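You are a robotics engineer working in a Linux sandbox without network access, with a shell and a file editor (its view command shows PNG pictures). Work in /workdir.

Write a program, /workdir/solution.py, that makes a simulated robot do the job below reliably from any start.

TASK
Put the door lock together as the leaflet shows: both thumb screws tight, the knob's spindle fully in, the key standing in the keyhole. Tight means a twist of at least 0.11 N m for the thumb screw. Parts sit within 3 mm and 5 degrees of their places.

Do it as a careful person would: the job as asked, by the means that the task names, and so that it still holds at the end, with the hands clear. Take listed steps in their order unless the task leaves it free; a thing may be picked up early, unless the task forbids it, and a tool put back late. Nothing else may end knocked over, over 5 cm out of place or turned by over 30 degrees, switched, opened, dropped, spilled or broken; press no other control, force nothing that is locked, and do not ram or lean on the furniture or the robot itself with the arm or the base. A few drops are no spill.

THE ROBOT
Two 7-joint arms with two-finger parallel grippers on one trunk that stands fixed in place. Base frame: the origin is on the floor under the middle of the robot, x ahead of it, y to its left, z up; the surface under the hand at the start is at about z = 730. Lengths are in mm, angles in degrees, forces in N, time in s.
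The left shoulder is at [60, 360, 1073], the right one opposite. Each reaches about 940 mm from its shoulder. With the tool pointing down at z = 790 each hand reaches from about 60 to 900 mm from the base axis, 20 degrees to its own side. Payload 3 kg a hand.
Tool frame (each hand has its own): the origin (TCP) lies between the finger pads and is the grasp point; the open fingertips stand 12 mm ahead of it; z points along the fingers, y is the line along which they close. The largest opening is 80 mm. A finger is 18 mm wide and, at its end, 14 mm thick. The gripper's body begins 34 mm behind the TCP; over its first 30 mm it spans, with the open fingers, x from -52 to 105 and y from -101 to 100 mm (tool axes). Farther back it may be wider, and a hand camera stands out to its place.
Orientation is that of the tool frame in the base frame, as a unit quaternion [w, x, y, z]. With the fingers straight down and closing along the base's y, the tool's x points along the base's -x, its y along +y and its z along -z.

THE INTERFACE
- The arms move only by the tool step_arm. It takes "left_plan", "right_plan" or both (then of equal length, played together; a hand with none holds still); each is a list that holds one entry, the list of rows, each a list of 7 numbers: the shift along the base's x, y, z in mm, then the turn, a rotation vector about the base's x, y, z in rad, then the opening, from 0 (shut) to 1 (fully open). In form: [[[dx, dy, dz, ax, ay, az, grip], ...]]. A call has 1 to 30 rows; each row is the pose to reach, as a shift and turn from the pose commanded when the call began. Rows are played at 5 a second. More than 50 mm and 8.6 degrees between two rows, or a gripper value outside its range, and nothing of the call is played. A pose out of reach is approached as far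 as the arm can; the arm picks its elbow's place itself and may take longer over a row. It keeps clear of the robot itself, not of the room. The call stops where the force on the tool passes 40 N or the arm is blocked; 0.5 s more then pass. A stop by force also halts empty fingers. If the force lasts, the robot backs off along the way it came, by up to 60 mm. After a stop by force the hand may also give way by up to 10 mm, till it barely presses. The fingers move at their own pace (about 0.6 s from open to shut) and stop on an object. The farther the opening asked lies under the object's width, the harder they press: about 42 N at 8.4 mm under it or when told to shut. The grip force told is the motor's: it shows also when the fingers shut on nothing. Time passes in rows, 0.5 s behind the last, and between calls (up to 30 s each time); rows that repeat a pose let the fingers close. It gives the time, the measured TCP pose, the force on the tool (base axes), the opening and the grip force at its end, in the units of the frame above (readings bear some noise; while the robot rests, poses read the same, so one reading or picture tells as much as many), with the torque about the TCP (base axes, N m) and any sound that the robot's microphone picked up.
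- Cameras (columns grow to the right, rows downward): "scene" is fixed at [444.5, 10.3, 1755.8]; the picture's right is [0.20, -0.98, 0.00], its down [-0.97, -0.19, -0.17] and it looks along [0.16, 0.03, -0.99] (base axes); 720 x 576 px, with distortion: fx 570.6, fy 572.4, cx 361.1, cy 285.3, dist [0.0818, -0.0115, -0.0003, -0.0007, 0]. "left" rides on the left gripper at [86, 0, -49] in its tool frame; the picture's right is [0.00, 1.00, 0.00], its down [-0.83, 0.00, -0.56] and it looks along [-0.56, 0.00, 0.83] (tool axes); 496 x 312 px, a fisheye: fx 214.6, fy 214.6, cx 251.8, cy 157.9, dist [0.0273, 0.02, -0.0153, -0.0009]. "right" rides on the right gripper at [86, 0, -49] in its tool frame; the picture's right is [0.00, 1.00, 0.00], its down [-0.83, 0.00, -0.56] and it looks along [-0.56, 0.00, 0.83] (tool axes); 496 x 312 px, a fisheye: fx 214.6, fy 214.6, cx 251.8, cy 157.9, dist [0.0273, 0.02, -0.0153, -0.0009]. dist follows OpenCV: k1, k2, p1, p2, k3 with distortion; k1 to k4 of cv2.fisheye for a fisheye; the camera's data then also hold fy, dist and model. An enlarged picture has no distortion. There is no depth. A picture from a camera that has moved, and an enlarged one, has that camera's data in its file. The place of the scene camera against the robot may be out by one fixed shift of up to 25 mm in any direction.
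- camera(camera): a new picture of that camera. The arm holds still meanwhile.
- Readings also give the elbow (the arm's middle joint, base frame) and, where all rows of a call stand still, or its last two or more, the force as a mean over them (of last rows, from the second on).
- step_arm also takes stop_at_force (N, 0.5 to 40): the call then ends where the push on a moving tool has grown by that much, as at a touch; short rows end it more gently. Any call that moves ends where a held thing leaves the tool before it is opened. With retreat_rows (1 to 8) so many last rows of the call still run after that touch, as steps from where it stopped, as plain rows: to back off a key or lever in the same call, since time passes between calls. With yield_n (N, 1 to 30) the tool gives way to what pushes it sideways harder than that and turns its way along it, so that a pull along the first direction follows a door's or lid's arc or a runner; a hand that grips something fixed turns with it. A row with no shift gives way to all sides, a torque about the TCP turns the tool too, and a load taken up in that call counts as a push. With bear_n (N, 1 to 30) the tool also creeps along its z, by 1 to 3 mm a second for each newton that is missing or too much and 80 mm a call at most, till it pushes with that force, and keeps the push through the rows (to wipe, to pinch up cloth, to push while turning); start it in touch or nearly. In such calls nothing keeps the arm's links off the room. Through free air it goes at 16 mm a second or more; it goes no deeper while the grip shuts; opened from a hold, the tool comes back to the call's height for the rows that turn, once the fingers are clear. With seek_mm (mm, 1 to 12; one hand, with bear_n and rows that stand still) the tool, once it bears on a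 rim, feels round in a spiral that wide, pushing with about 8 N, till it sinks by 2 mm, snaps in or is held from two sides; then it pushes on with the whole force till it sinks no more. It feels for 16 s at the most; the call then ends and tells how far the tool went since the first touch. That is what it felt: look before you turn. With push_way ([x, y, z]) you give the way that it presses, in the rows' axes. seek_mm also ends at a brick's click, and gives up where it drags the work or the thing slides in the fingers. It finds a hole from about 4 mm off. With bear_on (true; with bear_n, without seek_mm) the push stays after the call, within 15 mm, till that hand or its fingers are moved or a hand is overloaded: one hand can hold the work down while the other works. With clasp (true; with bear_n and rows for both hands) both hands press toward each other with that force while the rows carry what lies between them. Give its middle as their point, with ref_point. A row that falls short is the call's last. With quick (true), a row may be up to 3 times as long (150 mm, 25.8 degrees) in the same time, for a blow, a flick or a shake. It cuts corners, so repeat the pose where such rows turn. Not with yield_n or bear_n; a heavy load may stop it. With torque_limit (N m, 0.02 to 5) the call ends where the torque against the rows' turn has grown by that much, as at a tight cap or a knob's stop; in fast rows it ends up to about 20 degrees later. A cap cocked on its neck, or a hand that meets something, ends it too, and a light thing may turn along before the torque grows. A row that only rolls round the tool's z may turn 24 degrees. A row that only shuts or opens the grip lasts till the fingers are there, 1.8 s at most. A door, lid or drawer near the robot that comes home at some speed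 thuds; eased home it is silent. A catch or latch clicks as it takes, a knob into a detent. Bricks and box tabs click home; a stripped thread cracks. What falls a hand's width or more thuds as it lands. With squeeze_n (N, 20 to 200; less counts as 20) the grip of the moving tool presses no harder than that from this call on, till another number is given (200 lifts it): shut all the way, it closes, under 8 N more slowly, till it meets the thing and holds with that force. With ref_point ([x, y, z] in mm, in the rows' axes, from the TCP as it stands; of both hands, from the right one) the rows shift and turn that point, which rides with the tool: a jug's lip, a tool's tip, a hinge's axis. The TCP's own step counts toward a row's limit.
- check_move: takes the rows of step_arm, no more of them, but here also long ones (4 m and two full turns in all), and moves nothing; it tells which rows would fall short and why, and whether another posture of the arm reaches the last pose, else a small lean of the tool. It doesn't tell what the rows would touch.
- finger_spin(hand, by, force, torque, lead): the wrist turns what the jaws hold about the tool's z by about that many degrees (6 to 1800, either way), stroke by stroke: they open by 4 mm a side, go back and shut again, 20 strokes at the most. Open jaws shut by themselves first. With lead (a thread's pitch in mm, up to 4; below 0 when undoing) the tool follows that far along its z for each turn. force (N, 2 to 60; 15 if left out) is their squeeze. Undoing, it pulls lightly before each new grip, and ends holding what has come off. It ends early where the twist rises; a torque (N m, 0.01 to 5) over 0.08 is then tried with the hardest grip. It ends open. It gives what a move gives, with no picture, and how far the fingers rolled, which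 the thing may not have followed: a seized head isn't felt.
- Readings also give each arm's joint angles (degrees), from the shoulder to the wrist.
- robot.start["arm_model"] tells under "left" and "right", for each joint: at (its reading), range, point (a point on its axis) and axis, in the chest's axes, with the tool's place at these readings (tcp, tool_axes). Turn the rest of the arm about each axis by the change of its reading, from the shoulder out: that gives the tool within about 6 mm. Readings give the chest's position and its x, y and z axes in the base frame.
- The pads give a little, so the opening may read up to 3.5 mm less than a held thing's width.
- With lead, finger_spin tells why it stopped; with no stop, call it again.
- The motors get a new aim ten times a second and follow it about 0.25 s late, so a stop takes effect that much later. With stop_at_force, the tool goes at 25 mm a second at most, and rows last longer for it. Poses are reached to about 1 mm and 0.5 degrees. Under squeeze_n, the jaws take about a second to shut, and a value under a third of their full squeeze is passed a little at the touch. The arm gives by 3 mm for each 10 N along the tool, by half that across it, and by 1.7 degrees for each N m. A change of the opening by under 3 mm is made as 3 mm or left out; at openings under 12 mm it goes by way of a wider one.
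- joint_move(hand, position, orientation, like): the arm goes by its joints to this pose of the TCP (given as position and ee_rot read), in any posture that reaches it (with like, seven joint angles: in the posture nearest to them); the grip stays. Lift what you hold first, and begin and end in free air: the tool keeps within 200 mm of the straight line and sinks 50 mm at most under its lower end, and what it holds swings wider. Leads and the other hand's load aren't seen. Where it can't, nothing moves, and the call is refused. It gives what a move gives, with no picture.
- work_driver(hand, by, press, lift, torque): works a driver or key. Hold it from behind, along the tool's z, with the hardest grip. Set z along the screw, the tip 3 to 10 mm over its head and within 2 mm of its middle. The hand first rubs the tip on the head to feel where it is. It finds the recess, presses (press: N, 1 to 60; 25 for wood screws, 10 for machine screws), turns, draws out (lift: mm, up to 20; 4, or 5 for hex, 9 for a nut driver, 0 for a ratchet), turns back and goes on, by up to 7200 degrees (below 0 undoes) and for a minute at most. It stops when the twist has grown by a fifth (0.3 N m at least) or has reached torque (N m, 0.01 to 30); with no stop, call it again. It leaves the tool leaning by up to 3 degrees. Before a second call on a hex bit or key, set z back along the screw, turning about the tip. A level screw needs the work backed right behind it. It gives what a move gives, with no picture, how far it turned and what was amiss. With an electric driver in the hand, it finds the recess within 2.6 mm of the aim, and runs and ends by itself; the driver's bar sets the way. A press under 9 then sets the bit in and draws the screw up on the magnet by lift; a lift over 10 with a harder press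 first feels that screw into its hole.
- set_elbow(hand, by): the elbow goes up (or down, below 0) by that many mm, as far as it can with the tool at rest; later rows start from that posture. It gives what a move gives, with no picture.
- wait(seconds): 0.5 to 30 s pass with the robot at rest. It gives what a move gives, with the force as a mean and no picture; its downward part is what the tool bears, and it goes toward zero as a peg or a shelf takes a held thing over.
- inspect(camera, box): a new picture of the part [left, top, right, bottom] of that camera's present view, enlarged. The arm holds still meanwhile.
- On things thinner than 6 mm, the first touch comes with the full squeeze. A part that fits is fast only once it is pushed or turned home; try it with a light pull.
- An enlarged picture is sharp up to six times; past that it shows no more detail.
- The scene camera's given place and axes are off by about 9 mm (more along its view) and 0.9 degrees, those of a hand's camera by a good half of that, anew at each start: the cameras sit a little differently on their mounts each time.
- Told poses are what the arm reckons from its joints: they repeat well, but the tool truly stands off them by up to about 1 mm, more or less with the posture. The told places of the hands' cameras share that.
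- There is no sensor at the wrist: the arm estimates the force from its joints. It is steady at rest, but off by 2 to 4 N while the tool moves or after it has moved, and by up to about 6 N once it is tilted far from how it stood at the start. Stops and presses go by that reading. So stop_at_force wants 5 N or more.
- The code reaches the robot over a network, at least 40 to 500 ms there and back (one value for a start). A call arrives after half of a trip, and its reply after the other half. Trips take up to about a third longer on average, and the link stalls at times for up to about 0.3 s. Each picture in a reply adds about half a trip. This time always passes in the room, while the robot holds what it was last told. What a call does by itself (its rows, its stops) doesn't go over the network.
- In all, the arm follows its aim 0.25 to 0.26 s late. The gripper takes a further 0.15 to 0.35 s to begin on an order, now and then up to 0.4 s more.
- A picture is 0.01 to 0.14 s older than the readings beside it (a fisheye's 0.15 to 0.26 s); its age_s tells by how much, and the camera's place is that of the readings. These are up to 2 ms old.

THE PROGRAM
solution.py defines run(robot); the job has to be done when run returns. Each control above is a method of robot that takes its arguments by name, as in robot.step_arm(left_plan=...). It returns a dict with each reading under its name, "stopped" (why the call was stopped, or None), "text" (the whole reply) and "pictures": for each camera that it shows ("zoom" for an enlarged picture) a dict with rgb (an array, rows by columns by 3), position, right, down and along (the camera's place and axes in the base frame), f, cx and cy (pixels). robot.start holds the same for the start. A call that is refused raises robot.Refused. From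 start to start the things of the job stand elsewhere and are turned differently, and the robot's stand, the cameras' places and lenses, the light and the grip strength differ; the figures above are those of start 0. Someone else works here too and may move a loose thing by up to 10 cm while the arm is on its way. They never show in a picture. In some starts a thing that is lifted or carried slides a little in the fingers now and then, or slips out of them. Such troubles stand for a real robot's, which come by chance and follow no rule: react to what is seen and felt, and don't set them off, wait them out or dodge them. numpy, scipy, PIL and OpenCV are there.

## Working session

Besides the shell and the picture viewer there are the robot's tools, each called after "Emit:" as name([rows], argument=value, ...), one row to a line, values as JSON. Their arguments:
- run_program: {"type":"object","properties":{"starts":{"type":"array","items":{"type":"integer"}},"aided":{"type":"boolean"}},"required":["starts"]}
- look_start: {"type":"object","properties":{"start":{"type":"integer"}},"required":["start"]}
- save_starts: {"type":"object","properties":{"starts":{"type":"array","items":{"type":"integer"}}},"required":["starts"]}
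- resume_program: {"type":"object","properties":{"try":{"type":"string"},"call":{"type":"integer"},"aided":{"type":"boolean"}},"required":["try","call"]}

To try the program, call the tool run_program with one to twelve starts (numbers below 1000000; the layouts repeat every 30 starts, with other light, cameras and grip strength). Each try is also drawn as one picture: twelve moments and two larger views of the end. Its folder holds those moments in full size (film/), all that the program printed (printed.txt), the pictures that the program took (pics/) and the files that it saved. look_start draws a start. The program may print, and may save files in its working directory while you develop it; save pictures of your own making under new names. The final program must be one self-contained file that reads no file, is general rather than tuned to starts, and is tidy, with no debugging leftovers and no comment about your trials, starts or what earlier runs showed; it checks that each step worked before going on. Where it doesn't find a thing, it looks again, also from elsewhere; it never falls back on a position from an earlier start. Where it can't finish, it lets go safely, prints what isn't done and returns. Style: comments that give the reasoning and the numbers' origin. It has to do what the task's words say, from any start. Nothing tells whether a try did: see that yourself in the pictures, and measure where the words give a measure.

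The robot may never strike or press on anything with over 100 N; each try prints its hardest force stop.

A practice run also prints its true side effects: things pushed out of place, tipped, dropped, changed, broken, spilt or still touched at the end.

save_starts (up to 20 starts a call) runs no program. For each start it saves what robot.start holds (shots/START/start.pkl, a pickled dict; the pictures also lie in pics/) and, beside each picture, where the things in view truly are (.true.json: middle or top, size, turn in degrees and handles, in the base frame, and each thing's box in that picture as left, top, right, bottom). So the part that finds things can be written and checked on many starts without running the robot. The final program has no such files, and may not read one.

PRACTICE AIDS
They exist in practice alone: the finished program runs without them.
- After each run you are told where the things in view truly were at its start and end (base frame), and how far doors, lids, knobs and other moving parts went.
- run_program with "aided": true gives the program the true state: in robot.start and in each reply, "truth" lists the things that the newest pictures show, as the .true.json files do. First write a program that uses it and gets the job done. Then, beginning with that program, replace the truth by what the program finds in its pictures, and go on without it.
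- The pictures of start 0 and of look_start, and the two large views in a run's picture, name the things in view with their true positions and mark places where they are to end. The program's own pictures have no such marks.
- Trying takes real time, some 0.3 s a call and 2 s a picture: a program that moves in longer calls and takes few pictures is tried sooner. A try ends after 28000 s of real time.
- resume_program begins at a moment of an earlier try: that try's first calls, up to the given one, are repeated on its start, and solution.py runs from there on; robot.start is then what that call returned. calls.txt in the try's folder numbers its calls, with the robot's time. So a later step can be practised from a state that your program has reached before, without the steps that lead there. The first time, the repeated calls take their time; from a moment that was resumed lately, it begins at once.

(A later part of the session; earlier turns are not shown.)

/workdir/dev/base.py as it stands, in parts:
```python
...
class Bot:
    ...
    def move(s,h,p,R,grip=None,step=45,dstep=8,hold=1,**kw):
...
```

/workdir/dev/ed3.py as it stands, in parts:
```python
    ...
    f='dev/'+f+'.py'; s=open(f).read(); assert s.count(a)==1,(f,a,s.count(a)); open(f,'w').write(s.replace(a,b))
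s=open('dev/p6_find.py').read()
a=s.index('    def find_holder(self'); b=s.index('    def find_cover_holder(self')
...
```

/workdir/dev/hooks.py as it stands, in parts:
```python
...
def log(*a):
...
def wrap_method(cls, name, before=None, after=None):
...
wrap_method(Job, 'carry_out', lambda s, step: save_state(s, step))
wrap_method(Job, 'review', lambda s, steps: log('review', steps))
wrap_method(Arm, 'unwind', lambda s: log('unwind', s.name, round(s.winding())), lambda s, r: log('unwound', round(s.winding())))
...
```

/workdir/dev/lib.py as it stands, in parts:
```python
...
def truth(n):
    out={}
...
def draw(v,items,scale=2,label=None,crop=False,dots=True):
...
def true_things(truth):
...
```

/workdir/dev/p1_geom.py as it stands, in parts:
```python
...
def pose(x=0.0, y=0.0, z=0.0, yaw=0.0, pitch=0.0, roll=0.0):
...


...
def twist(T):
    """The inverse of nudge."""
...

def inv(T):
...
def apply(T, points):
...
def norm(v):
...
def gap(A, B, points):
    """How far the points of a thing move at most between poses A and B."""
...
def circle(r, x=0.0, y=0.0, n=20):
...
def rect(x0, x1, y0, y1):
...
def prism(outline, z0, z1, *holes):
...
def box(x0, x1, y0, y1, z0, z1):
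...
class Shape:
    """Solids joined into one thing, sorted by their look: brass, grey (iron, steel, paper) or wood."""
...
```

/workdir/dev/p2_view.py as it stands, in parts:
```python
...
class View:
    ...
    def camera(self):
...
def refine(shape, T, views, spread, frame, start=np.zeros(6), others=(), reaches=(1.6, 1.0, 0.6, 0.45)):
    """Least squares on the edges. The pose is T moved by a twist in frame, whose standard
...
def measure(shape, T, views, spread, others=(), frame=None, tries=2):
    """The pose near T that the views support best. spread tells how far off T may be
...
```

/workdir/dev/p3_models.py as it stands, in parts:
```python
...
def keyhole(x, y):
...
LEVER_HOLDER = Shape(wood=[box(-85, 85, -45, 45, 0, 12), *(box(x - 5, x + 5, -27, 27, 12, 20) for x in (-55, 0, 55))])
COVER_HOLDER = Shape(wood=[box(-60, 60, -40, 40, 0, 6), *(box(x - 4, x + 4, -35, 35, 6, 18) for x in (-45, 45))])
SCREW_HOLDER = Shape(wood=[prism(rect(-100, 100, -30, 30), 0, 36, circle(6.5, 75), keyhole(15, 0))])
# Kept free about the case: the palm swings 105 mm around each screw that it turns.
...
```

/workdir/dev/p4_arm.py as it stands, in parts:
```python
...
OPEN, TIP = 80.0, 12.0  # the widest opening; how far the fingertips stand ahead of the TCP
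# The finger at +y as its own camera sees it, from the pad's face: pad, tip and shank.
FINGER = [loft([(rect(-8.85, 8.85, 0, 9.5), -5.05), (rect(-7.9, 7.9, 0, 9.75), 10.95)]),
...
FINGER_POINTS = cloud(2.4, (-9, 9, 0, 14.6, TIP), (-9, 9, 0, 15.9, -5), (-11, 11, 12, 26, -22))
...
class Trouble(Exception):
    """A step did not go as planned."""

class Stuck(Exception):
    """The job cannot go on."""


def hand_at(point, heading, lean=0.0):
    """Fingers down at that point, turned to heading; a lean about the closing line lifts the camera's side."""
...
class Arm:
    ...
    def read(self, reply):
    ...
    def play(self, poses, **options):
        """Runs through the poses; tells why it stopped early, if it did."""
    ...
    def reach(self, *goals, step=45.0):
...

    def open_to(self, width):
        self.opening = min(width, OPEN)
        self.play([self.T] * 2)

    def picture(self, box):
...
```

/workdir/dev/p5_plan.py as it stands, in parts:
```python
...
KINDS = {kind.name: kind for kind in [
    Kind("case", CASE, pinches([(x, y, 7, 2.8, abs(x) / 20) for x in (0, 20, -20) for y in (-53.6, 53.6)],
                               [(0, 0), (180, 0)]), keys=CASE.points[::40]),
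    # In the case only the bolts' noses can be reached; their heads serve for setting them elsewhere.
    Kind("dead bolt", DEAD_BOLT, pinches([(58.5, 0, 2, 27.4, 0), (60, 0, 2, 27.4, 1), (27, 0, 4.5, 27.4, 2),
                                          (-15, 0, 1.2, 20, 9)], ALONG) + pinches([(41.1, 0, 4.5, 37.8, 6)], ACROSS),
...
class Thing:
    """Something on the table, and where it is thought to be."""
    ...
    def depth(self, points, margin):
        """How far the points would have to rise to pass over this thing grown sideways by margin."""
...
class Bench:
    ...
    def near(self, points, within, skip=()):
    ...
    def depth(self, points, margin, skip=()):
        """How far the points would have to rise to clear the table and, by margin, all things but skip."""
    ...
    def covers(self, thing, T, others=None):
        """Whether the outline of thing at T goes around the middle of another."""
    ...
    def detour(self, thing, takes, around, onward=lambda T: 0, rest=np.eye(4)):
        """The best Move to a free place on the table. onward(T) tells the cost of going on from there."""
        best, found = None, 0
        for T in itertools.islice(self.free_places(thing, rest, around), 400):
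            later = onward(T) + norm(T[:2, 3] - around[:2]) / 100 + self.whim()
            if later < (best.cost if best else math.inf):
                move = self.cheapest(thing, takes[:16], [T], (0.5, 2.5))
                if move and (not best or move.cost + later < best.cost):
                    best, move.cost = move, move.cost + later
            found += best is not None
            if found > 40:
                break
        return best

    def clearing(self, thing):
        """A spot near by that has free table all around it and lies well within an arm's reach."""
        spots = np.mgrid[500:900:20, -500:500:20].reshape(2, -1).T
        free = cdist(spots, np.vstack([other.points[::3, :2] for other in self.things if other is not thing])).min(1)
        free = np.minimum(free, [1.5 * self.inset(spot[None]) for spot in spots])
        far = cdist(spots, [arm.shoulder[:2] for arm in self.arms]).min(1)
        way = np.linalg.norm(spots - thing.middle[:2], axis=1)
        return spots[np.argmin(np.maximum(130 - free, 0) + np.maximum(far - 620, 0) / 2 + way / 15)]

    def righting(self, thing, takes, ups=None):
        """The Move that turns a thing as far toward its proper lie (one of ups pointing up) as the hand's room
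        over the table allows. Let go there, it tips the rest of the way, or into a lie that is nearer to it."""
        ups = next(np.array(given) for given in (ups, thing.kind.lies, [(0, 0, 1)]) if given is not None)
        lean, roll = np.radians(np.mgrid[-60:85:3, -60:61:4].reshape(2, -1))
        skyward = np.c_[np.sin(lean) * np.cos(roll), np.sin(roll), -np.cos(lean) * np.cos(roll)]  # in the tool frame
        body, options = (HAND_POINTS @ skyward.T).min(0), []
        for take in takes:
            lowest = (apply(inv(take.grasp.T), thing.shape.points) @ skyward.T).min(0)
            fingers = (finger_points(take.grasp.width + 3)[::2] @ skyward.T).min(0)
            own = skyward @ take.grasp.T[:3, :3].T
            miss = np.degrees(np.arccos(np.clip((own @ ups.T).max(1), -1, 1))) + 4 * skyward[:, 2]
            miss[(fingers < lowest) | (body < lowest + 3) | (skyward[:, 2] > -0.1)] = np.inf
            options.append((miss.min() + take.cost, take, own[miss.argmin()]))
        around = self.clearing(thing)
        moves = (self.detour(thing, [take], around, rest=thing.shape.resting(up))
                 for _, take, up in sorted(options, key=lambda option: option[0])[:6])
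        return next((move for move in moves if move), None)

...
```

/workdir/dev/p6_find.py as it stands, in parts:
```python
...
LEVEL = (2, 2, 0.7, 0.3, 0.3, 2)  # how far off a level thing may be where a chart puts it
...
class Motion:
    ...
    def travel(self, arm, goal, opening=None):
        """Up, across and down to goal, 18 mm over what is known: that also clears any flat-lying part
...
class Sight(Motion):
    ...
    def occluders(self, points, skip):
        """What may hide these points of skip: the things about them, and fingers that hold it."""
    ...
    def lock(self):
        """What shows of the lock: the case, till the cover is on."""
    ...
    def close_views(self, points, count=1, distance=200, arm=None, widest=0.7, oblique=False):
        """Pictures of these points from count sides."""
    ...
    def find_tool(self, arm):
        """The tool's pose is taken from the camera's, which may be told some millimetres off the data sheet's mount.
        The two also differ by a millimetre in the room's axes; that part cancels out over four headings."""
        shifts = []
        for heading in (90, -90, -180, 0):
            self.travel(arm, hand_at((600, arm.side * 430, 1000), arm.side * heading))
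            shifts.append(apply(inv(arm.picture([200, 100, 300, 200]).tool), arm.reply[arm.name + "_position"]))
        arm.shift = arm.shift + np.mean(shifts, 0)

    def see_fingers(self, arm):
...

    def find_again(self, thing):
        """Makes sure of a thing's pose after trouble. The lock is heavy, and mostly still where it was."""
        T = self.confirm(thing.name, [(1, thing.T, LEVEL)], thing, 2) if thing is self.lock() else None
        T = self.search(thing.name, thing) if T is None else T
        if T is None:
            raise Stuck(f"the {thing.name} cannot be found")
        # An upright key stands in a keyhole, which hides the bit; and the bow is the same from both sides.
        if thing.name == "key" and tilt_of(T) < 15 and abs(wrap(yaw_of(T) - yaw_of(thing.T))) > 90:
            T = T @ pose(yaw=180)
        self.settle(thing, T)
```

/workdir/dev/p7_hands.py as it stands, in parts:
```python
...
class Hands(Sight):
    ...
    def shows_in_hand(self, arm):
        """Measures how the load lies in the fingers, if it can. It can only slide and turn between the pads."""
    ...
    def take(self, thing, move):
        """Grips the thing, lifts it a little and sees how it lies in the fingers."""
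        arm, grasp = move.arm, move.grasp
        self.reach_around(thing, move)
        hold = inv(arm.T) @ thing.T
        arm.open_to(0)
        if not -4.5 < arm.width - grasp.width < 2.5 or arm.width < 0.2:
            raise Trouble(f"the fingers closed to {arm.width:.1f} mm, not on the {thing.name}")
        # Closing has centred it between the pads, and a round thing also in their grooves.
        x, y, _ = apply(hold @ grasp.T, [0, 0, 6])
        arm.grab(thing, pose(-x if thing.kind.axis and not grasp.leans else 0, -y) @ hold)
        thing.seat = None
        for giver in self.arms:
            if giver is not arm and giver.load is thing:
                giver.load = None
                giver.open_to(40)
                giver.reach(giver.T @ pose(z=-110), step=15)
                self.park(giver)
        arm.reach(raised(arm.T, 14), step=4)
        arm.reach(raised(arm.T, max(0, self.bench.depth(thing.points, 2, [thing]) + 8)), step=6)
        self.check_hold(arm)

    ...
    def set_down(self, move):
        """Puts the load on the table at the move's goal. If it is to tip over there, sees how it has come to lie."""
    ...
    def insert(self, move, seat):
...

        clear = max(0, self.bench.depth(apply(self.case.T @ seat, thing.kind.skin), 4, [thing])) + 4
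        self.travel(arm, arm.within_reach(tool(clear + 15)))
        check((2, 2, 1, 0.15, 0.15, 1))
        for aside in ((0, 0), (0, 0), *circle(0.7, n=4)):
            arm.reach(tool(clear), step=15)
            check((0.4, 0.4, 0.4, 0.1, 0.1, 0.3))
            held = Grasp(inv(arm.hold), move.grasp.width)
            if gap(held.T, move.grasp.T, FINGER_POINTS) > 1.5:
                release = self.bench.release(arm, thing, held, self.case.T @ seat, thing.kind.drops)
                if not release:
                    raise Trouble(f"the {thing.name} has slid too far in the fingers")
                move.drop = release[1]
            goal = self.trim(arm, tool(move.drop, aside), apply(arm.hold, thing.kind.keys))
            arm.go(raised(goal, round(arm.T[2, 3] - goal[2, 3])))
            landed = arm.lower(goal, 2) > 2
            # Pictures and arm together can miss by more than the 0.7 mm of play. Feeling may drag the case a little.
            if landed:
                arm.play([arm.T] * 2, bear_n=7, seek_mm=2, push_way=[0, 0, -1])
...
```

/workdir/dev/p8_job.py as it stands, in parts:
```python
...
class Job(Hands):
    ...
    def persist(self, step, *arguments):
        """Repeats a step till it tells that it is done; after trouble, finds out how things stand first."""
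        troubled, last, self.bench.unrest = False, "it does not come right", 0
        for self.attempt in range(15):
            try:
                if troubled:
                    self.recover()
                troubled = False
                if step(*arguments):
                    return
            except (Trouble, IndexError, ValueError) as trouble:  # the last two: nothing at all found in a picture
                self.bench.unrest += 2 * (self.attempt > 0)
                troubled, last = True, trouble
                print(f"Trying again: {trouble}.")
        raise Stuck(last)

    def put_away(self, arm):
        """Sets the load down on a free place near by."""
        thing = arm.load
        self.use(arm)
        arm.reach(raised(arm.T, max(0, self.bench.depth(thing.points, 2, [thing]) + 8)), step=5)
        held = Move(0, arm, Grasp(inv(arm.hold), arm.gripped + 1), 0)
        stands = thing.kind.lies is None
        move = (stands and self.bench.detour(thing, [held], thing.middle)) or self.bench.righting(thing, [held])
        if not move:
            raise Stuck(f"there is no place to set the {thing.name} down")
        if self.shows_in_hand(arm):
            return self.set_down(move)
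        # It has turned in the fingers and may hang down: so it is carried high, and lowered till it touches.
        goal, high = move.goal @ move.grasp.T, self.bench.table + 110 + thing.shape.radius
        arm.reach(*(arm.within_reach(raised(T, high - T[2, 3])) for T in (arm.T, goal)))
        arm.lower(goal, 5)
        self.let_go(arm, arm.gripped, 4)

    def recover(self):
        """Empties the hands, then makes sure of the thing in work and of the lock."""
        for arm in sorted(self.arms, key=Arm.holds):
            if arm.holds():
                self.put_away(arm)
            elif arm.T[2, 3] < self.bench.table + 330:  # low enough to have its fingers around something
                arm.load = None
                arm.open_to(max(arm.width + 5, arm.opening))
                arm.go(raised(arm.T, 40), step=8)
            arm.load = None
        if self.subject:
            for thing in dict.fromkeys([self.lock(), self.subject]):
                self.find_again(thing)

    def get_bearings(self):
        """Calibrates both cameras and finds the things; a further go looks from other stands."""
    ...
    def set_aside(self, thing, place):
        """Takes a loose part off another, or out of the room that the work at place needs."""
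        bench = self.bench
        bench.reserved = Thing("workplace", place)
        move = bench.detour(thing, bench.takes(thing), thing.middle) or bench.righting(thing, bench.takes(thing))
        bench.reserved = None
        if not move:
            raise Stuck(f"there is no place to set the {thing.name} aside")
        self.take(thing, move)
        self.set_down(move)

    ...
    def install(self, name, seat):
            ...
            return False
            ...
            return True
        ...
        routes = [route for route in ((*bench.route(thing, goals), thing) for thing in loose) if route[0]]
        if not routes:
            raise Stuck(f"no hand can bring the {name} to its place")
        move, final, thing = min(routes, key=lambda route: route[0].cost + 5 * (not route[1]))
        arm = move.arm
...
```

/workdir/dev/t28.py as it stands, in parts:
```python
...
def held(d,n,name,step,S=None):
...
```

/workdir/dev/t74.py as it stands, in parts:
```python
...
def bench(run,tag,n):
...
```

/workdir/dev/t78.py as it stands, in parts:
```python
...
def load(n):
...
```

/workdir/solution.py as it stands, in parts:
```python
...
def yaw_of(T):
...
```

View /workdir/out/m.png

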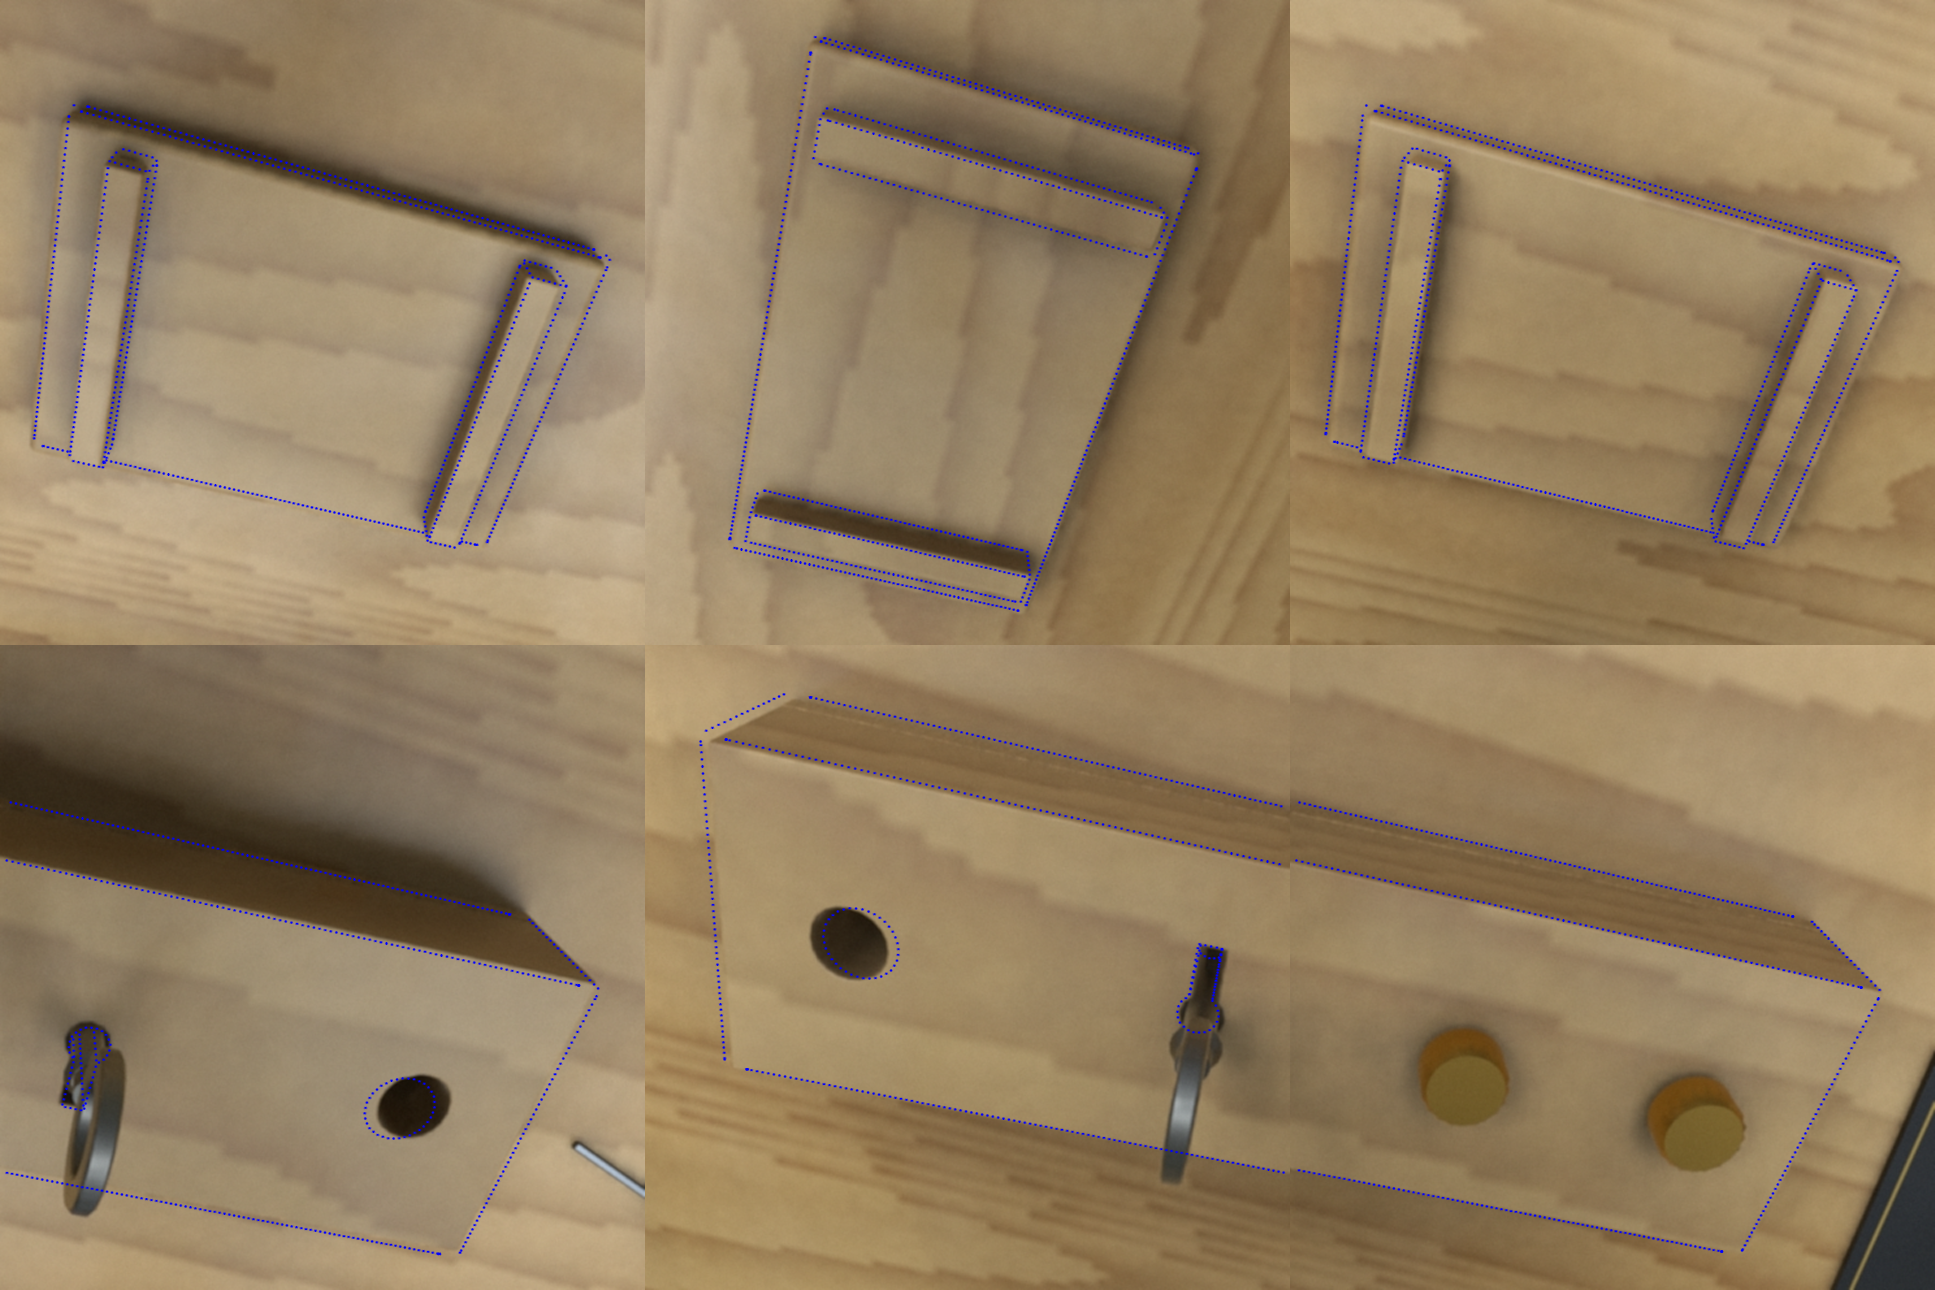

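```bash
cd /workdir/dev; cat > t79.py <<'P'
from lib import *
from t78 import load
for n in (26,3,27):
    D=load(n); T,V=D['cover holder']; R=[]
    for t in (6,7,8,9,10,12):
      for w,l in ((4,35),(4,36),(4.5,35)):
        s=Shape(wood=[box(-60,60,-40,40,0,t),*(box(x-w,x+w,-l,l,t,18) for x in (-45,45))])
        f=refine(s,T,V,np.array((1,1,.3,.1,.1,1)),pose(*T[:3,3])); R.append((round(f.support,3),t,w,l))
    print(n,sorted(R)[::-1][:6])
    T,V=D['screw holder']; R=[]
    for x in (75,76,77,78,79,80):
      for r in (6,6.5,7):
        s=Shape(wood=[prism(rect(-100,100,-30,30),0,36,circle(r,x),keyhole(15,0))])
        f=refine(s,T,V,np.array((1,1,.3,.1,.1,1)),pose(*T[:3,3])); R.append((round(f.support,3),x,r))
    print(n,sorted(R)[::-1][:4])
    T,V=D['lever holder']; R=[]
    for t in (10,11,12,13):
        s=Shape(wood=[box(-85,85,-45,45,0,t),*(box(x-5,x+5,-27,27,t,20) for x in (-55,0,55))])
        f=refine(s,T,V,np.array((1,1,.3,.1,.1,1)),pose(*T[:3,3])); R.append((round(f.support,3),t,twist(inv(T)@f.T).round(1).tolist()))
    print(n,sorted(R)[::-1][:4])
D=load(26); T,V=D['cover holder']
s=Shape(wood=[box(-60,60,-40,40,0,8),*(box(x-4,x+4,-35,35,8,18) for x in (-45,45))])
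T=refine(s,T,V,np.array((1,1,.3,.1,.1,1)),pose(*T[:3,3])).T
cv2.imwrite('../out/m.png',np.vstack([np.hstack([draw(v,[(s,T)],2,crop=False)[100:900] for v in V[k:k+2]]) for k in (0,2)]))
P
OMP_NUM_THREADS=1 python3 t79.py
```

```text
26 [(0.327, 8, 4.5, 35), (0.322, 9, 4.5, 35), (0.305, 7, 4.5, 35), (0.302, 9, 4, 35), (0.298, 10, 4.5, 35), (0.298, 8, 4, 35)]
26 [(0.523, 78, 6.5), (0.511, 78, 7), (0.505, 77, 6.5), (0.504, 77, 7)]
26 [(0.298, 11, [0.1, -0.1, -0.1, 0.0, -0.0, -0.1]), (0.287, 10, [-0.0, -0.1, 0.2, 0.0, -0.0, -0.0]), (0.248, 12, [-0.0, -0.1, -0.3, -0.0, -0.0, -0.1]), (0.231, 13, [0.0, -0.1, -0.0, 0.0, -0.0, 0.1])]
3 [(0.388, 8, 4, 36), (0.388, 8, 4, 35), (0.383, 8, 4.5, 35), (0.37, 7, 4, 36), (0.37, 7, 4, 35), (0.346, 9, 4.5, 35)]
3 [(0.428, 78, 7), (0.428, 78, 6.5), (0.414, 77, 6), (0.408, 76, 6.5)]
3 [(0.27, 10, [0.1, 0.1, 0.1, 0.0, 0.0, 0.0]), (0.262, 11, [0.1, 0.0, -0.1, -0.0, -0.0, 0.1]), (0.194, 13, [0.1, -0.2, -0.1, 0.0, -0.0, 0.0]), (0.194, 12, [0.0, -0.1, -0.2, -0.0, 0.0, 0.1])]
27 [(0.48, 9, 4, 36), (0.466, 9, 4, 35), (0.452, 10, 4, 36), (0.451, 8, 4, 36), (0.449, 8, 4, 35), (0.437, 7, 4, 36)]
27 [(0.494, 78, 7), (0.488, 78, 6.5), (0.479, 77, 6), (0.478, 77, 6.5)]
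27 [(0.287, 11, [-0.1, -0.0, 0.1, 0.0, 0.0, -0.1]), (0.279, 12, [0.1, -0.2, -0.1, -0.0, -0.0, -0.0]), (0.258, 10, [0.0, 0.1, 0.2, 0.0, -0.0, -0.0]), (0.232, 13, [0.1, -0.2, 0.0, -0.0, -0.0, 0.0])]
```

View /workdir/out/m.png

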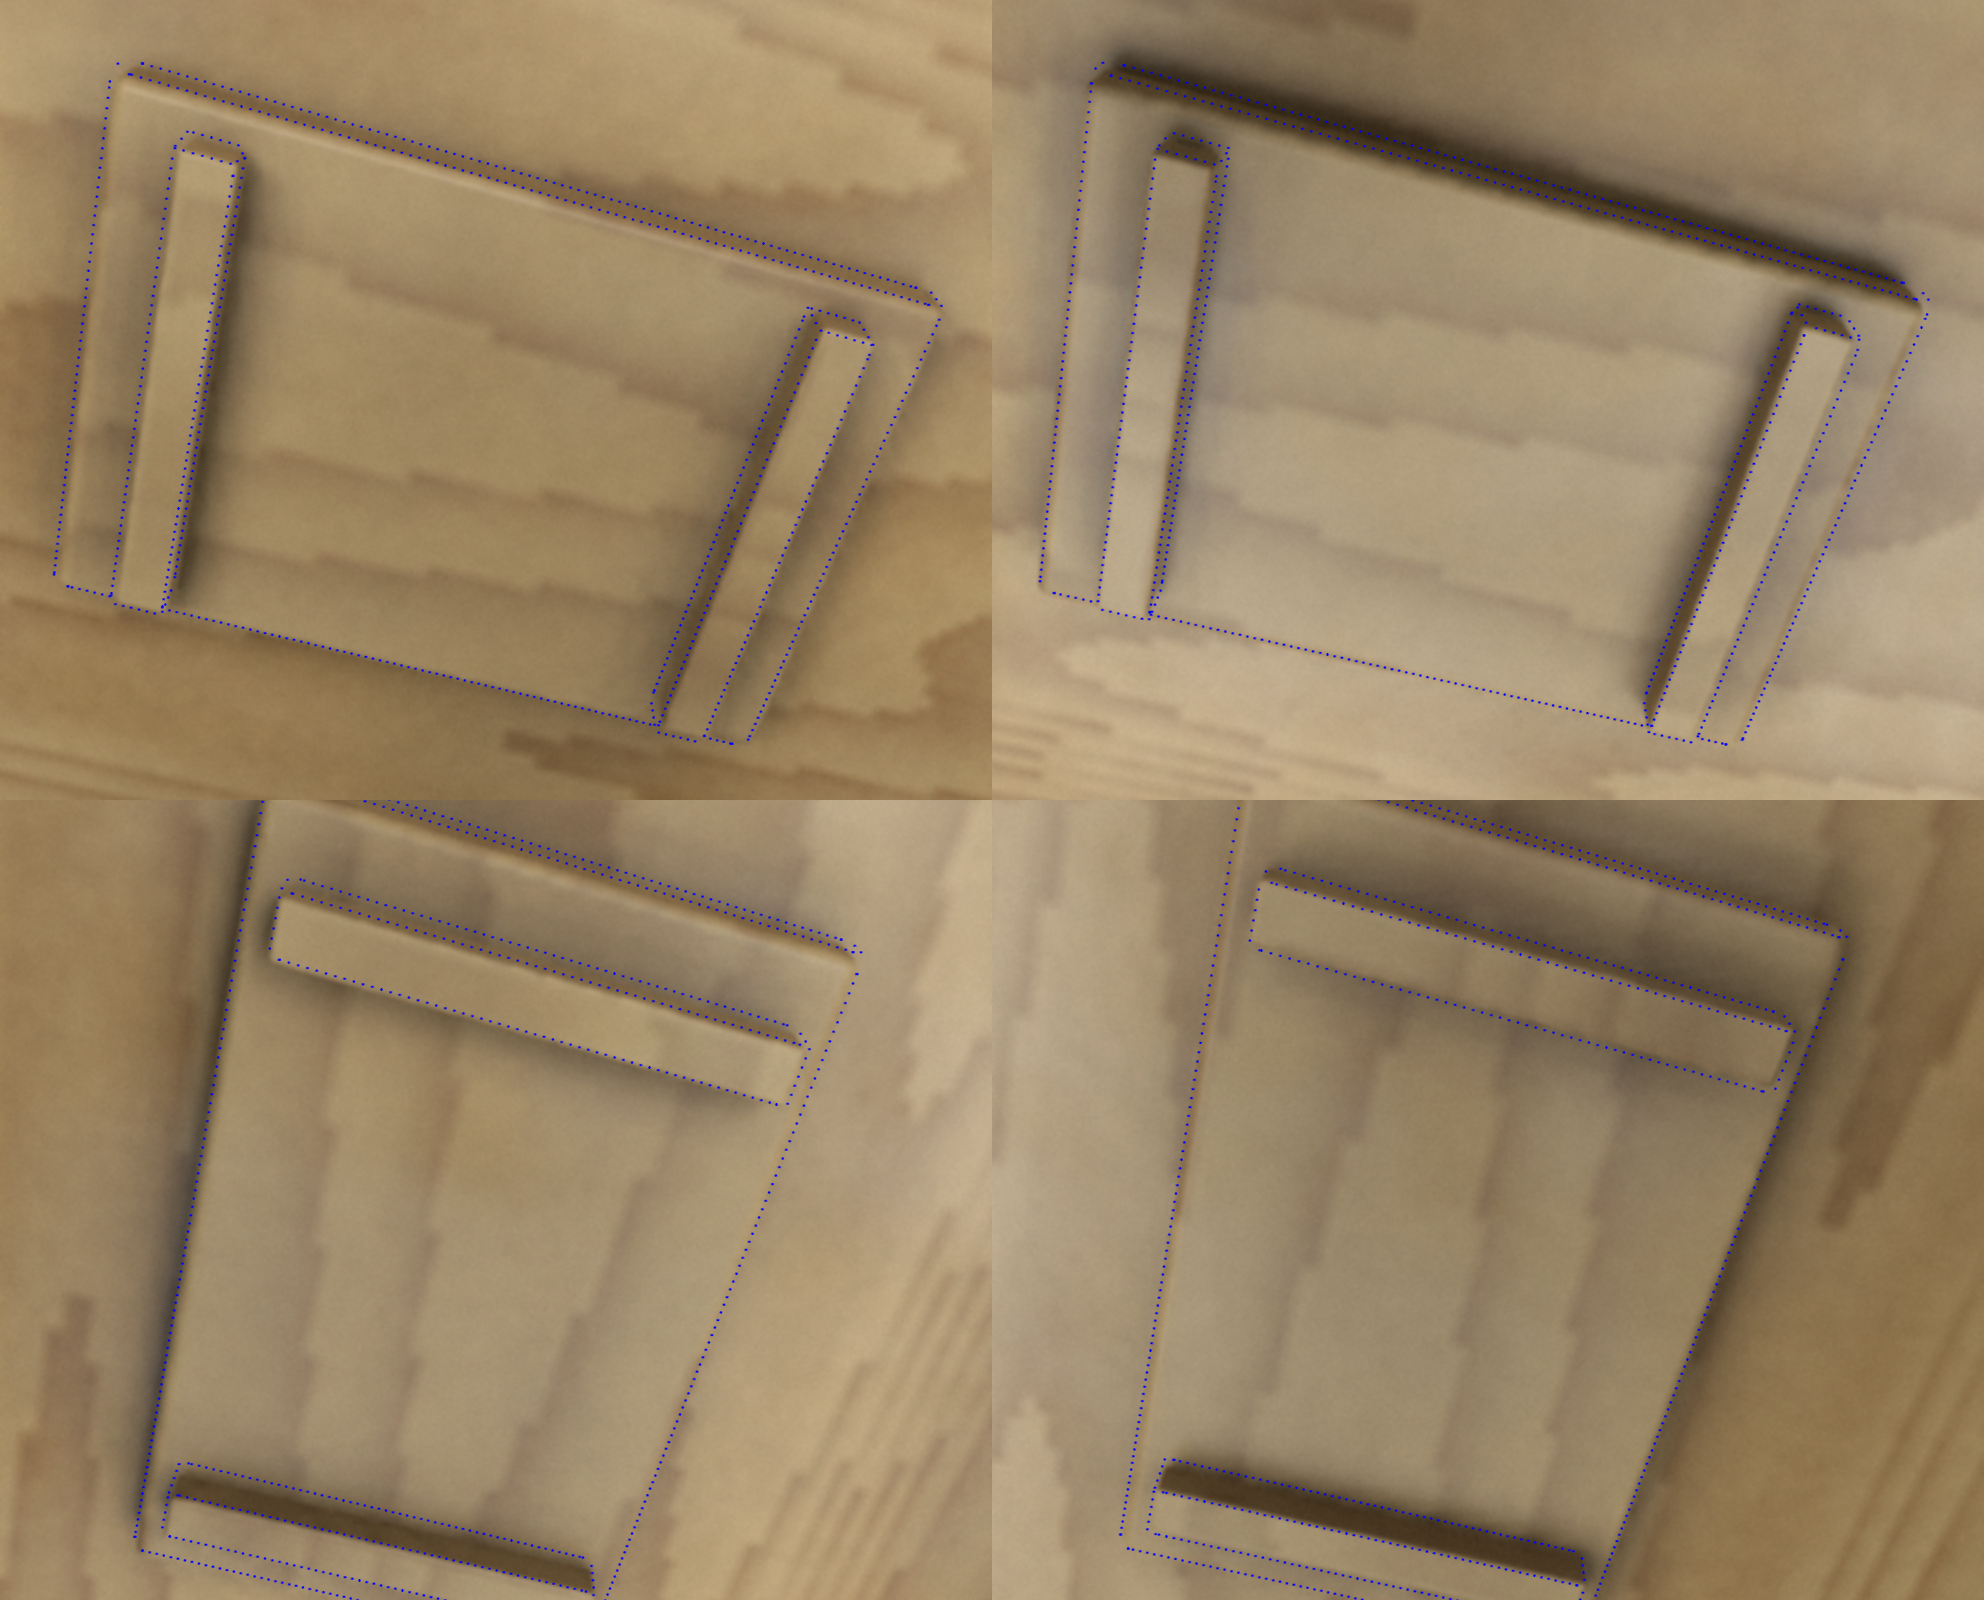

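```bash
cd /workdir && python3 - <<'P'
def sub(f,a,b):
    s=open(f).read(); assert s.count(a)==1,(f,a,s.count(a)); open(f,'w').write(s.replace(a,b))
sub('dev/p3_models.py','box(-60, 60, -40, 40, 0, 6), *(box(x - 4, x + 4, -35, 35, 6, 18)','box(-60, 60, -40, 40, 0, 10), *(box(x - 4, x + 4, -35, 35, 10, 18)')
sub('dev/p3_models.py','circle(6.5, 75)','circle(6.5, 78)')
sub('dev/p6_find.py','''        """The tool's pose is taken from the camera's, which may be told some millimetres off the data sheet's mount.
        The two also differ by a millimetre in the room's axes; that part cancels out over four headings."""
        shifts = []
        for heading in (90, -90, -180, 0):
            self.travel(arm, hand_at((600, arm.side * 430, 1000), arm.side * heading))
            shifts.append(apply(inv(arm.picture([200, 100, 300, 200]).tool), arm.reply[arm.name + "_position"]))
        arm.shift = arm.shift + np.mean(shifts, 0)
''','''        """The tool's pose is taken from the camera's, whose told place can be some millimetres off the data sheet's.
        TCP and camera also disagree by a millimetre in the room's axes; turning the hand tells the two apart."""
        rows, misses = [], []
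        for heading, lean in ((90, 30), (-90, 30), (-180, -25), (0, -25), (0, 0)):
            self.travel(arm, hand_at((600, arm.side * 430, 1000), arm.side * heading, lean))
            tool = arm.picture([200, 100, 300, 200]).tool
            rows.append(np.c_[tool[:3, :3], np.eye(3)])
            misses.append(arm.reply[arm.name + "_position"] - tool[:3, 3])
        arm.shift = arm.shift + np.linalg.lstsq(np.vstack(rows), np.concatenate(misses), rcond=None)[0][:3]
''')
P
cd dev; cat > t80.py <<'P'
from lib import *
from t78 import load
rng=np.random.default_rng(0)
for n in (26,3,27,208):
  D=load(n); th=true_things(truth(n%30))
  for name in ('lever holder','screw holder','cover holder'):
    T,V=D[name]; s=KINDS[name].shape
    h=Thing(name,T); others=[(t.shape,t.T) for t in th if t.name not in (name,'leaflet') and norm(t.middle-h.middle)<200]
    cams=list(dict.fromkeys(v.camera[:3,3].round().tobytes() for v in V)); V=[v for v in V if v.camera[:3,3].round().tobytes() in cams[:3]]
    out=[]
    for k in range(6):
        G=T@pose(*rng.uniform(-25,25,2),0,rng.uniform(-8,8)) if k else T
        t0=time.time()
        there=measure(s,G,V,LEVEL,others); off=measure(s,G,V,(14,14,.3,.1,.1,5),others,tries=6)
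        off=measure(s,off.T,V,LEVEL,others)
        out.append(f'{there.support:.2f}>{off.support:.2f} e{gap(off.T,T,s.points):.0f}')
    print(n,name,out,round(time.time()-t0,1))
P
OMP_NUM_THREADS=1 python3 t80.py
```

```text
26 lever holder ['0.40>0.41 e1', '0.15>0.40 e1', '0.10>0.42 e1', '0.17>0.41 e1', '0.10>0.42 e1', '0.11>0.41 e1'] 0.2
26 screw holder ['0.56>0.55 e1', '0.09>0.56 e1', '0.15>0.55 e1', '0.11>0.56 e1', '0.13>0.55 e1', '0.11>0.55 e1'] 0.2
26 cover holder ['0.40>0.41 e2', '0.19>0.39 e2', '0.25>0.41 e2', '0.21>0.41 e2', '0.38>0.40 e2', '0.23>0.40 e2'] 0.1
3 lever holder ['0.33>0.32 e1', '0.08>0.35 e1', '0.09>0.30 e1', '0.09>0.30 e1', '0.13>0.30 e1', '0.08>0.32 e1'] 0.2
3 screw holder ['0.54>0.54 e2', '0.12>0.54 e2', '0.20>0.55 e2', '0.11>0.54 e2', '0.16>0.54 e2', '0.14>0.54 e2'] 0.2
3 cover holder ['0.44>0.44 e2', '0.27>0.44 e2', '0.24>0.44 e2', '0.43>0.44 e2', '0.28>0.41 e2', '0.11>0.44 e2'] 0.2
27 lever holder ['0.38>0.38 e2', '0.08>0.38 e2', '0.08>0.39 e2', '0.12>0.37 e2', '0.24>0.38 e2', '0.09>0.39 e2'] 0.2
27 screw holder ['0.49>0.49 e1', '0.47>0.49 e1', '0.15>0.50 e1', '0.12>0.50 e1', '0.33>0.50 e1', '0.09>0.49 e1'] 0.2
27 cover holder ['0.50>0.50 e2', '0.21>0.50 e2', '0.32>0.50 e2', '0.09>0.50 e2', '0.31>0.50 e2', '0.19>0.49 e1'] 0.1
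208 lever holder ['0.35>0.39 e1', '0.13>0.37 e1', '0.18>0.37 e2', '0.14>0.35 e1', '0.14>0.35 e1', '0.23>0.34 e1'] 0.2
208 screw holder ['0.53>0.53 e2', '0.17>0.53 e2', '0.13>0.53 e2', '0.09>0.52 e2', '0.38>0.53 e2', '0.12>0.52 e2'] 0.3
208 cover holder ['0.32>0.39 e2', '0.16>0.40 e2', '0.18>0.37 e2', '0.12>0.43 e2', '0.13>0.34 e1', '0.07>0.37 e2'] 0.1
```

```bash
cd /workdir && python3 - <<'P'
def sub(f,a,b):
    s=open(f).read(); assert s.count(a)==1,(f,a,s.count(a)); open(f,'w').write(s.replace(a,b))
sub('dev/p4_arm.py','''class Stuck(Exception):
    """The job cannot go on."""''','''class Stuck(Trouble):
    """No way to go on is known."""''')
sub('dev/p4_arm.py','''    def open_to(self, width):
        self.opening = min(width, OPEN)
        self.play([self.T] * 2)
''','''    def open_to(self, width, squeeze=FULL_SQUEEZE):
        self.opening = min(width, OPEN)
        self.play([self.T] * 2, squeeze_n=squeeze)
''')
sub('dev/p4_arm.py','''# The finger at +y as its own camera''','''LIGHT_SQUEEZE, FULL_SQUEEZE = 20, 200  # N: the least limit that the gripper takes, and the one that means none
# The finger at +y as its own camera''')
sub('dev/p7_hands.py','''        arm.open_to(0)
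        if not -4.5 < arm.width - grasp.width < 2.5 or arm.width < 0.2:
            raise Trouble(f"the fingers closed to {arm.width:.1f} mm, not on the {thing.name}")
''','''        # Around a fallen thing a finger may catch on something else, so there the grip is first tried lightly.
        for squeeze in [FULL_SQUEEZE] if grasp in thing.kind.grasps else [LIGHT_SQUEEZE, FULL_SQUEEZE]:
            arm.open_to(0, squeeze)
            if not -4.5 < arm.width - grasp.width < 2.5 or arm.width < 0.2:
                raise Trouble(f"the fingers closed to {arm.width:.1f} mm, not on the {thing.name}")
''')
sub('dev/p7_hands.py','''            if gap(held.T, move.grasp.T, FINGER_POINTS) > 1.5:
                release = self.bench.release(arm, thing, held, self.case.T @ seat, thing.kind.drops)
''','''            if gap(held.T, move.grasp.T, FINGER_POINTS) > 1.5:  # it has slid, and may have to be let go higher
                drops = *thing.kind.drops, thing.kind.drops[-1] + 1.5
                release = self.bench.release(arm, thing, held, self.case.T @ seat, drops)
''')
sub('dev/p5_plan.py','[T], (0.5, 2.5))','[T], (0.5, 2.5, 4.5))')
sub('dev/p5_plan.py','''    def clearing(self, thing):
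        """A spot near by that has free table all around it and lies well within an arm's reach."""''','''    def clearing(self, thing, arms):
        """A spot near by that has free table all around it and lies well within the reach of one of the arms."""''')
sub('dev/p5_plan.py','far = cdist(spots, [arm.shoulder[:2] for arm in self.arms]).min(1)\n        way','far = cdist(spots, [arm.shoulder[:2] for arm in arms]).min(1)\n        way')
sub('dev/p5_plan.py','''        around = self.clearing(thing)
''','''        around = self.clearing(thing, [take.arm for take in takes] or self.arms)
''')
sub('dev/p8_job.py','''        if not move:
            raise Stuck(f"there is no place to set the {thing.name} down")
        if self.shows_in_hand(arm):
            return self.set_down(move)
        # It has turned in the fingers and may hang down: so it is carried high, and lowered till it touches.
        goal, high = move.goal @ move.grasp.T, self.bench.table + 110 + thing.shape.radius
''','''        if move and self.shows_in_hand(arm):
            return self.set_down(move)
        # It has turned in the fingers and may hang down: so it is carried high, and lowered till it touches.
        spot = np.r_[self.bench.clearing(thing, [arm]), self.bench.table + TIP]
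        goal = move.goal @ move.grasp.T if move else pose(*spot - arm.T[:3, 3]) @ arm.T
        high = self.bench.table + 110 + thing.shape.radius
''')
sub('dev/p8_job.py','''        """Repeats a step till it tells that it is done; after trouble, finds out how things stand first."""
        troubled, last, self.bench.unrest = False, "it does not come right", 0
''','''        """Repeats a step till it tells that it is done; after trouble, finds out how things stand first.
        Even a dead end gets two more goes, since it may rest on a wrong measure."""
        troubled, last, dead_ends, self.bench.unrest = False, "it does not come right", 0, 0
''')
sub('dev/p8_job.py','''                troubled, last = True, trouble
''','''                troubled, last, dead_ends = True, trouble, dead_ends + isinstance(trouble, Stuck)
                if dead_ends > 2:
                    break
''')
sub('dev/p8_job.py','''        """Empties the hands, then makes sure of the thing in work and of the lock."""''','''        """Empties the hands, then makes sure of the thing in work, of a holder next to it and of the lock."""''')
sub('dev/p8_job.py','''        if self.subject:
            for thing''','''        if self.subject:
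            for thing in self.bench.near(self.subject.points, 0):
                if "holder" in thing.name and thing.depth(self.subject.points, 20) > -10:
                    self.check_holder(thing)
            for thing''')
sub('dev/p8_job.py','''        bench = self.bench
        bench.reserved =''','''        bench, self.subject = self.bench, thing
        bench.reserved =''')
sub('dev/p8_job.py','''        if not routes:
            raise Stuck''','''        if not routes:
            self.subject = loose[0]
            raise Stuck''')
sub('dev/p6_find.py','''    def find_again(self, thing):
''','''    def check_holder(self, holder):
        """A holder is light: a finger that catches on it pushes it along, with all that it carries."""
        views, others = self.close_views(holder.points, 3, 230), self.occluders(holder.points, holder)
        there, off = (measure(holder.shape, holder.T, views, spread, others, tries=6)
                      for spread in (LEVEL, (14, 14, 0.3, 0.1, 0.1, 5)))
        best = off if off.support > there.support + 0.06 else there
        if best.support > 0.28:  # wood on wood gives 0.3 to 0.55, and about 0.15 at a wrong place
            push = best.T @ inv(holder.T)
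            for thing in [holder, *(part for part in self.bench.things if self.bench.covers(holder, holder.T, [part]))]:
                thing.T = push @ thing.T

    def find_again(self, thing):
''')
sub('dev/hooks.py',"wrap_method(Job, 'review'","wrap_method(Job, 'check_holder', lambda s, h: log('check', h.name, h.middle, round(yaw_of(h.T), 1)), lambda s, r, h: log('checked', h.name, h.middle, round(yaw_of(h.T), 1)))\nwrap_method(Job, 'review'")
P
dev/all.sh && awk 'length>120' solution.py; grep -n "clearing(" dev/*.py | grep -v '^dev/p'; sed -n 1,40p dev/t53.py; sed -n 1,50p dev/t8.py
```

```text
dev/e13.py:4:        job.use(arm); ghost=Thing('follower',pose(650,arm.side*150,730)); c=B.clearing(ghost)
# first search on all recorded surveys, at several exposures: t53.py part gain...
exec(open("/workdir/dev/t51.py").read().split("\nif __name__")[0])
GAIN=[1.0]
_init=View.__init__
def init(s,p,arm):
    if GAIN[0]!=1: p=dict(p,rgb=np.uint8(np.clip(p['rgb']*GAIN[0],0,255)))
    _init(s,p,arm)
View.__init__=init
def distinct():
    seen={}
    for d in dataset(): seen.setdefault(d.split('start')[1],d)
    return list(seen.values())
def err(name,T,TT):
    c=[t for t in TT if t.name==name]
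    return min(norm((apply(T,KINDS[name].shape.middle)-t.middle)[:2]) for t in c) if c else -1
def judge(S,V,TT):
    notes=[]
    def confirm(name,sightings,thing=None,sides=1):
        ok=[k for k,(s,T,_) in enumerate(sightings) if 0<=err(name,T,TT)<8]
        if not ok: notes.append(f'{name}:MISSED'); return None
        if ok[0]>0 or sightings[ok[0]][0]<0.8: notes.append(f'{name}:rank{ok[0]}/{sightings[ok[0]][0]:.2f}')
        return sightings[ok[0]][1]
    S.confirm=confirm; S.find_parts(V)
    for t in S.bench.things:
        e=err(t.name,t.T,TT)
        if e>(40 if t.name=='leaflet' else 7): notes.append(f'{t.name}:OFF{e:.0f}')
    ins=min(S.bench.inset(t.middle[None]) for t in TT if t.name!='leaflet')
    if ins<5: notes.append(f'outline{ins:.0f}')
    return notes
if __name__=='__main__':
    part=int(sys.argv[1]); only=os.environ.get('ONLY','').split()
    for g in map(float,sys.argv[2:]):
        for d in [d for d in distinct() if not only or d.split('start')[1] in only][part::2]:
            GAIN[0]=1; S,V,P=replay(d,int(d.split('start')[1])); mean=np.mean([v.rgb.mean() for v in V])
            if mean>155 and g!=1: continue
            GAIN[0]=g; t0=time.time()
            try:
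                S,V,n,TT=prepared(d); notes=judge(S,V,TT)
            except Exception as e: notes=['EXC '+repr(e)]
            print(g,n,n%30,' '.join(notes),f'[{time.time()-t0:.0f}s]',flush=True)
# plan simulator: found things (cached), perfect hands
exec(open('/workdir/dev/lib.py').read())
OUT=[]
def log(*a): pass
def save_state(*a): pass
class Sim(Job):
    def confirm(s,name,sightings,thing=None,sides=1): return sightings[0][1]
    def take(s,thing,move):
        move.arm.T=thing.T@move.grasp.T; move.arm.load,move.arm.hold=thing,inv(move.grasp.T); s.t=thing
        OUT.append(f"{thing.name.split()[-1][:3] if 'bolt' not in thing.name else thing.name[:4]}{move.arm.name[0].upper()}{move.cost:.0f}")
    def set_down(s,move): s.settle(move.arm.load,move.goal); OUT[-1]+='>(%d,%d)'%tuple(move.arm.load.middle[:2]); move.arm.load=None
    def insert(s,move,seat): move.arm.load.T=s.case.T@seat
    def let_go(s,arm,*a): arm.load=None
    def check_lock(s,*a): pass
    def locate(s,*a): return True
    def review(s,*a): return True
    def check_spindle(s,*a): pass
    def tighten(s,screw):
        screw.seat=pose(*screw.seat[:2,3],HOME); screw.T=s.case.T@screw.seat; return True
Arm.look=lambda *a: []
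def found(n):
    S=Sim(FakeRobot(n)); f=f'/workdir/dev/cal/found{n}.pkl'
    if not os.path.exists(f):
        V=survey(n)
        for a,v in zip(S.arms,(V[0],V[-1])): a.mounting,a.wood=v.arm.mounting,v.arm.wood
        for v in V: v.arm=S.arms[v.arm.name=='right']
        S.case=S.add('case',S.find_case(V)[0]); S.find_parts(V)
        pickle.dump((S.bench.outline,[(t.name,t.T) for t in S.bench.things]),open(f,'wb'))
    S.bench.outline,th=pickle.load(open(f,'rb')); S.bench.things=[]
    for name,T in th: S.add(name,T)
    S.case=S.bench.all('case')[0]; return S
if __name__=='__main__':
  for n in map(int,sys.argv[1:]):
    S=found(n); t0=time.time(); OUT.clear()
    try: S.persist(S.make_room); S.assemble()
    except Stuck as e: OUT.append(f'STUCK {e}')
    print(n,' '.join(OUT),f'[{time.time()-t0:.0f}s]',flush=True)
```

```bash
cd /workdir/dev && (OMP_NUM_THREADS=1 timeout 570 python3 t53.py 0 1 > ../out/t53_0.txt 2>&1 &  OMP_NUM_THREADS=1 timeout 570 python3 t53.py 1 1 > ../out/t53_1.txt 2>&1; wait); cat ../out/t53_0.txt ../out/t53_1.txt | awk 'NF>4' ; cat ../out/t53_?.txt | wc -l
```

```text
1.0 120 0 cover holder:OFF48 [14s]
1.0 160 10 follower:rank1/0.90 [12s]
1.0 208 28 spring:rank0/0.75 [14s]
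1.0 210 0 cover holder:OFF50 [14s]
1.0 229 19 latch bolt:rank0/0.79 [14s]
1.0 166 16 cover holder:OFF62 [14s]
1.0 175 25 follower:rank1/0.73 [14s]
47
```

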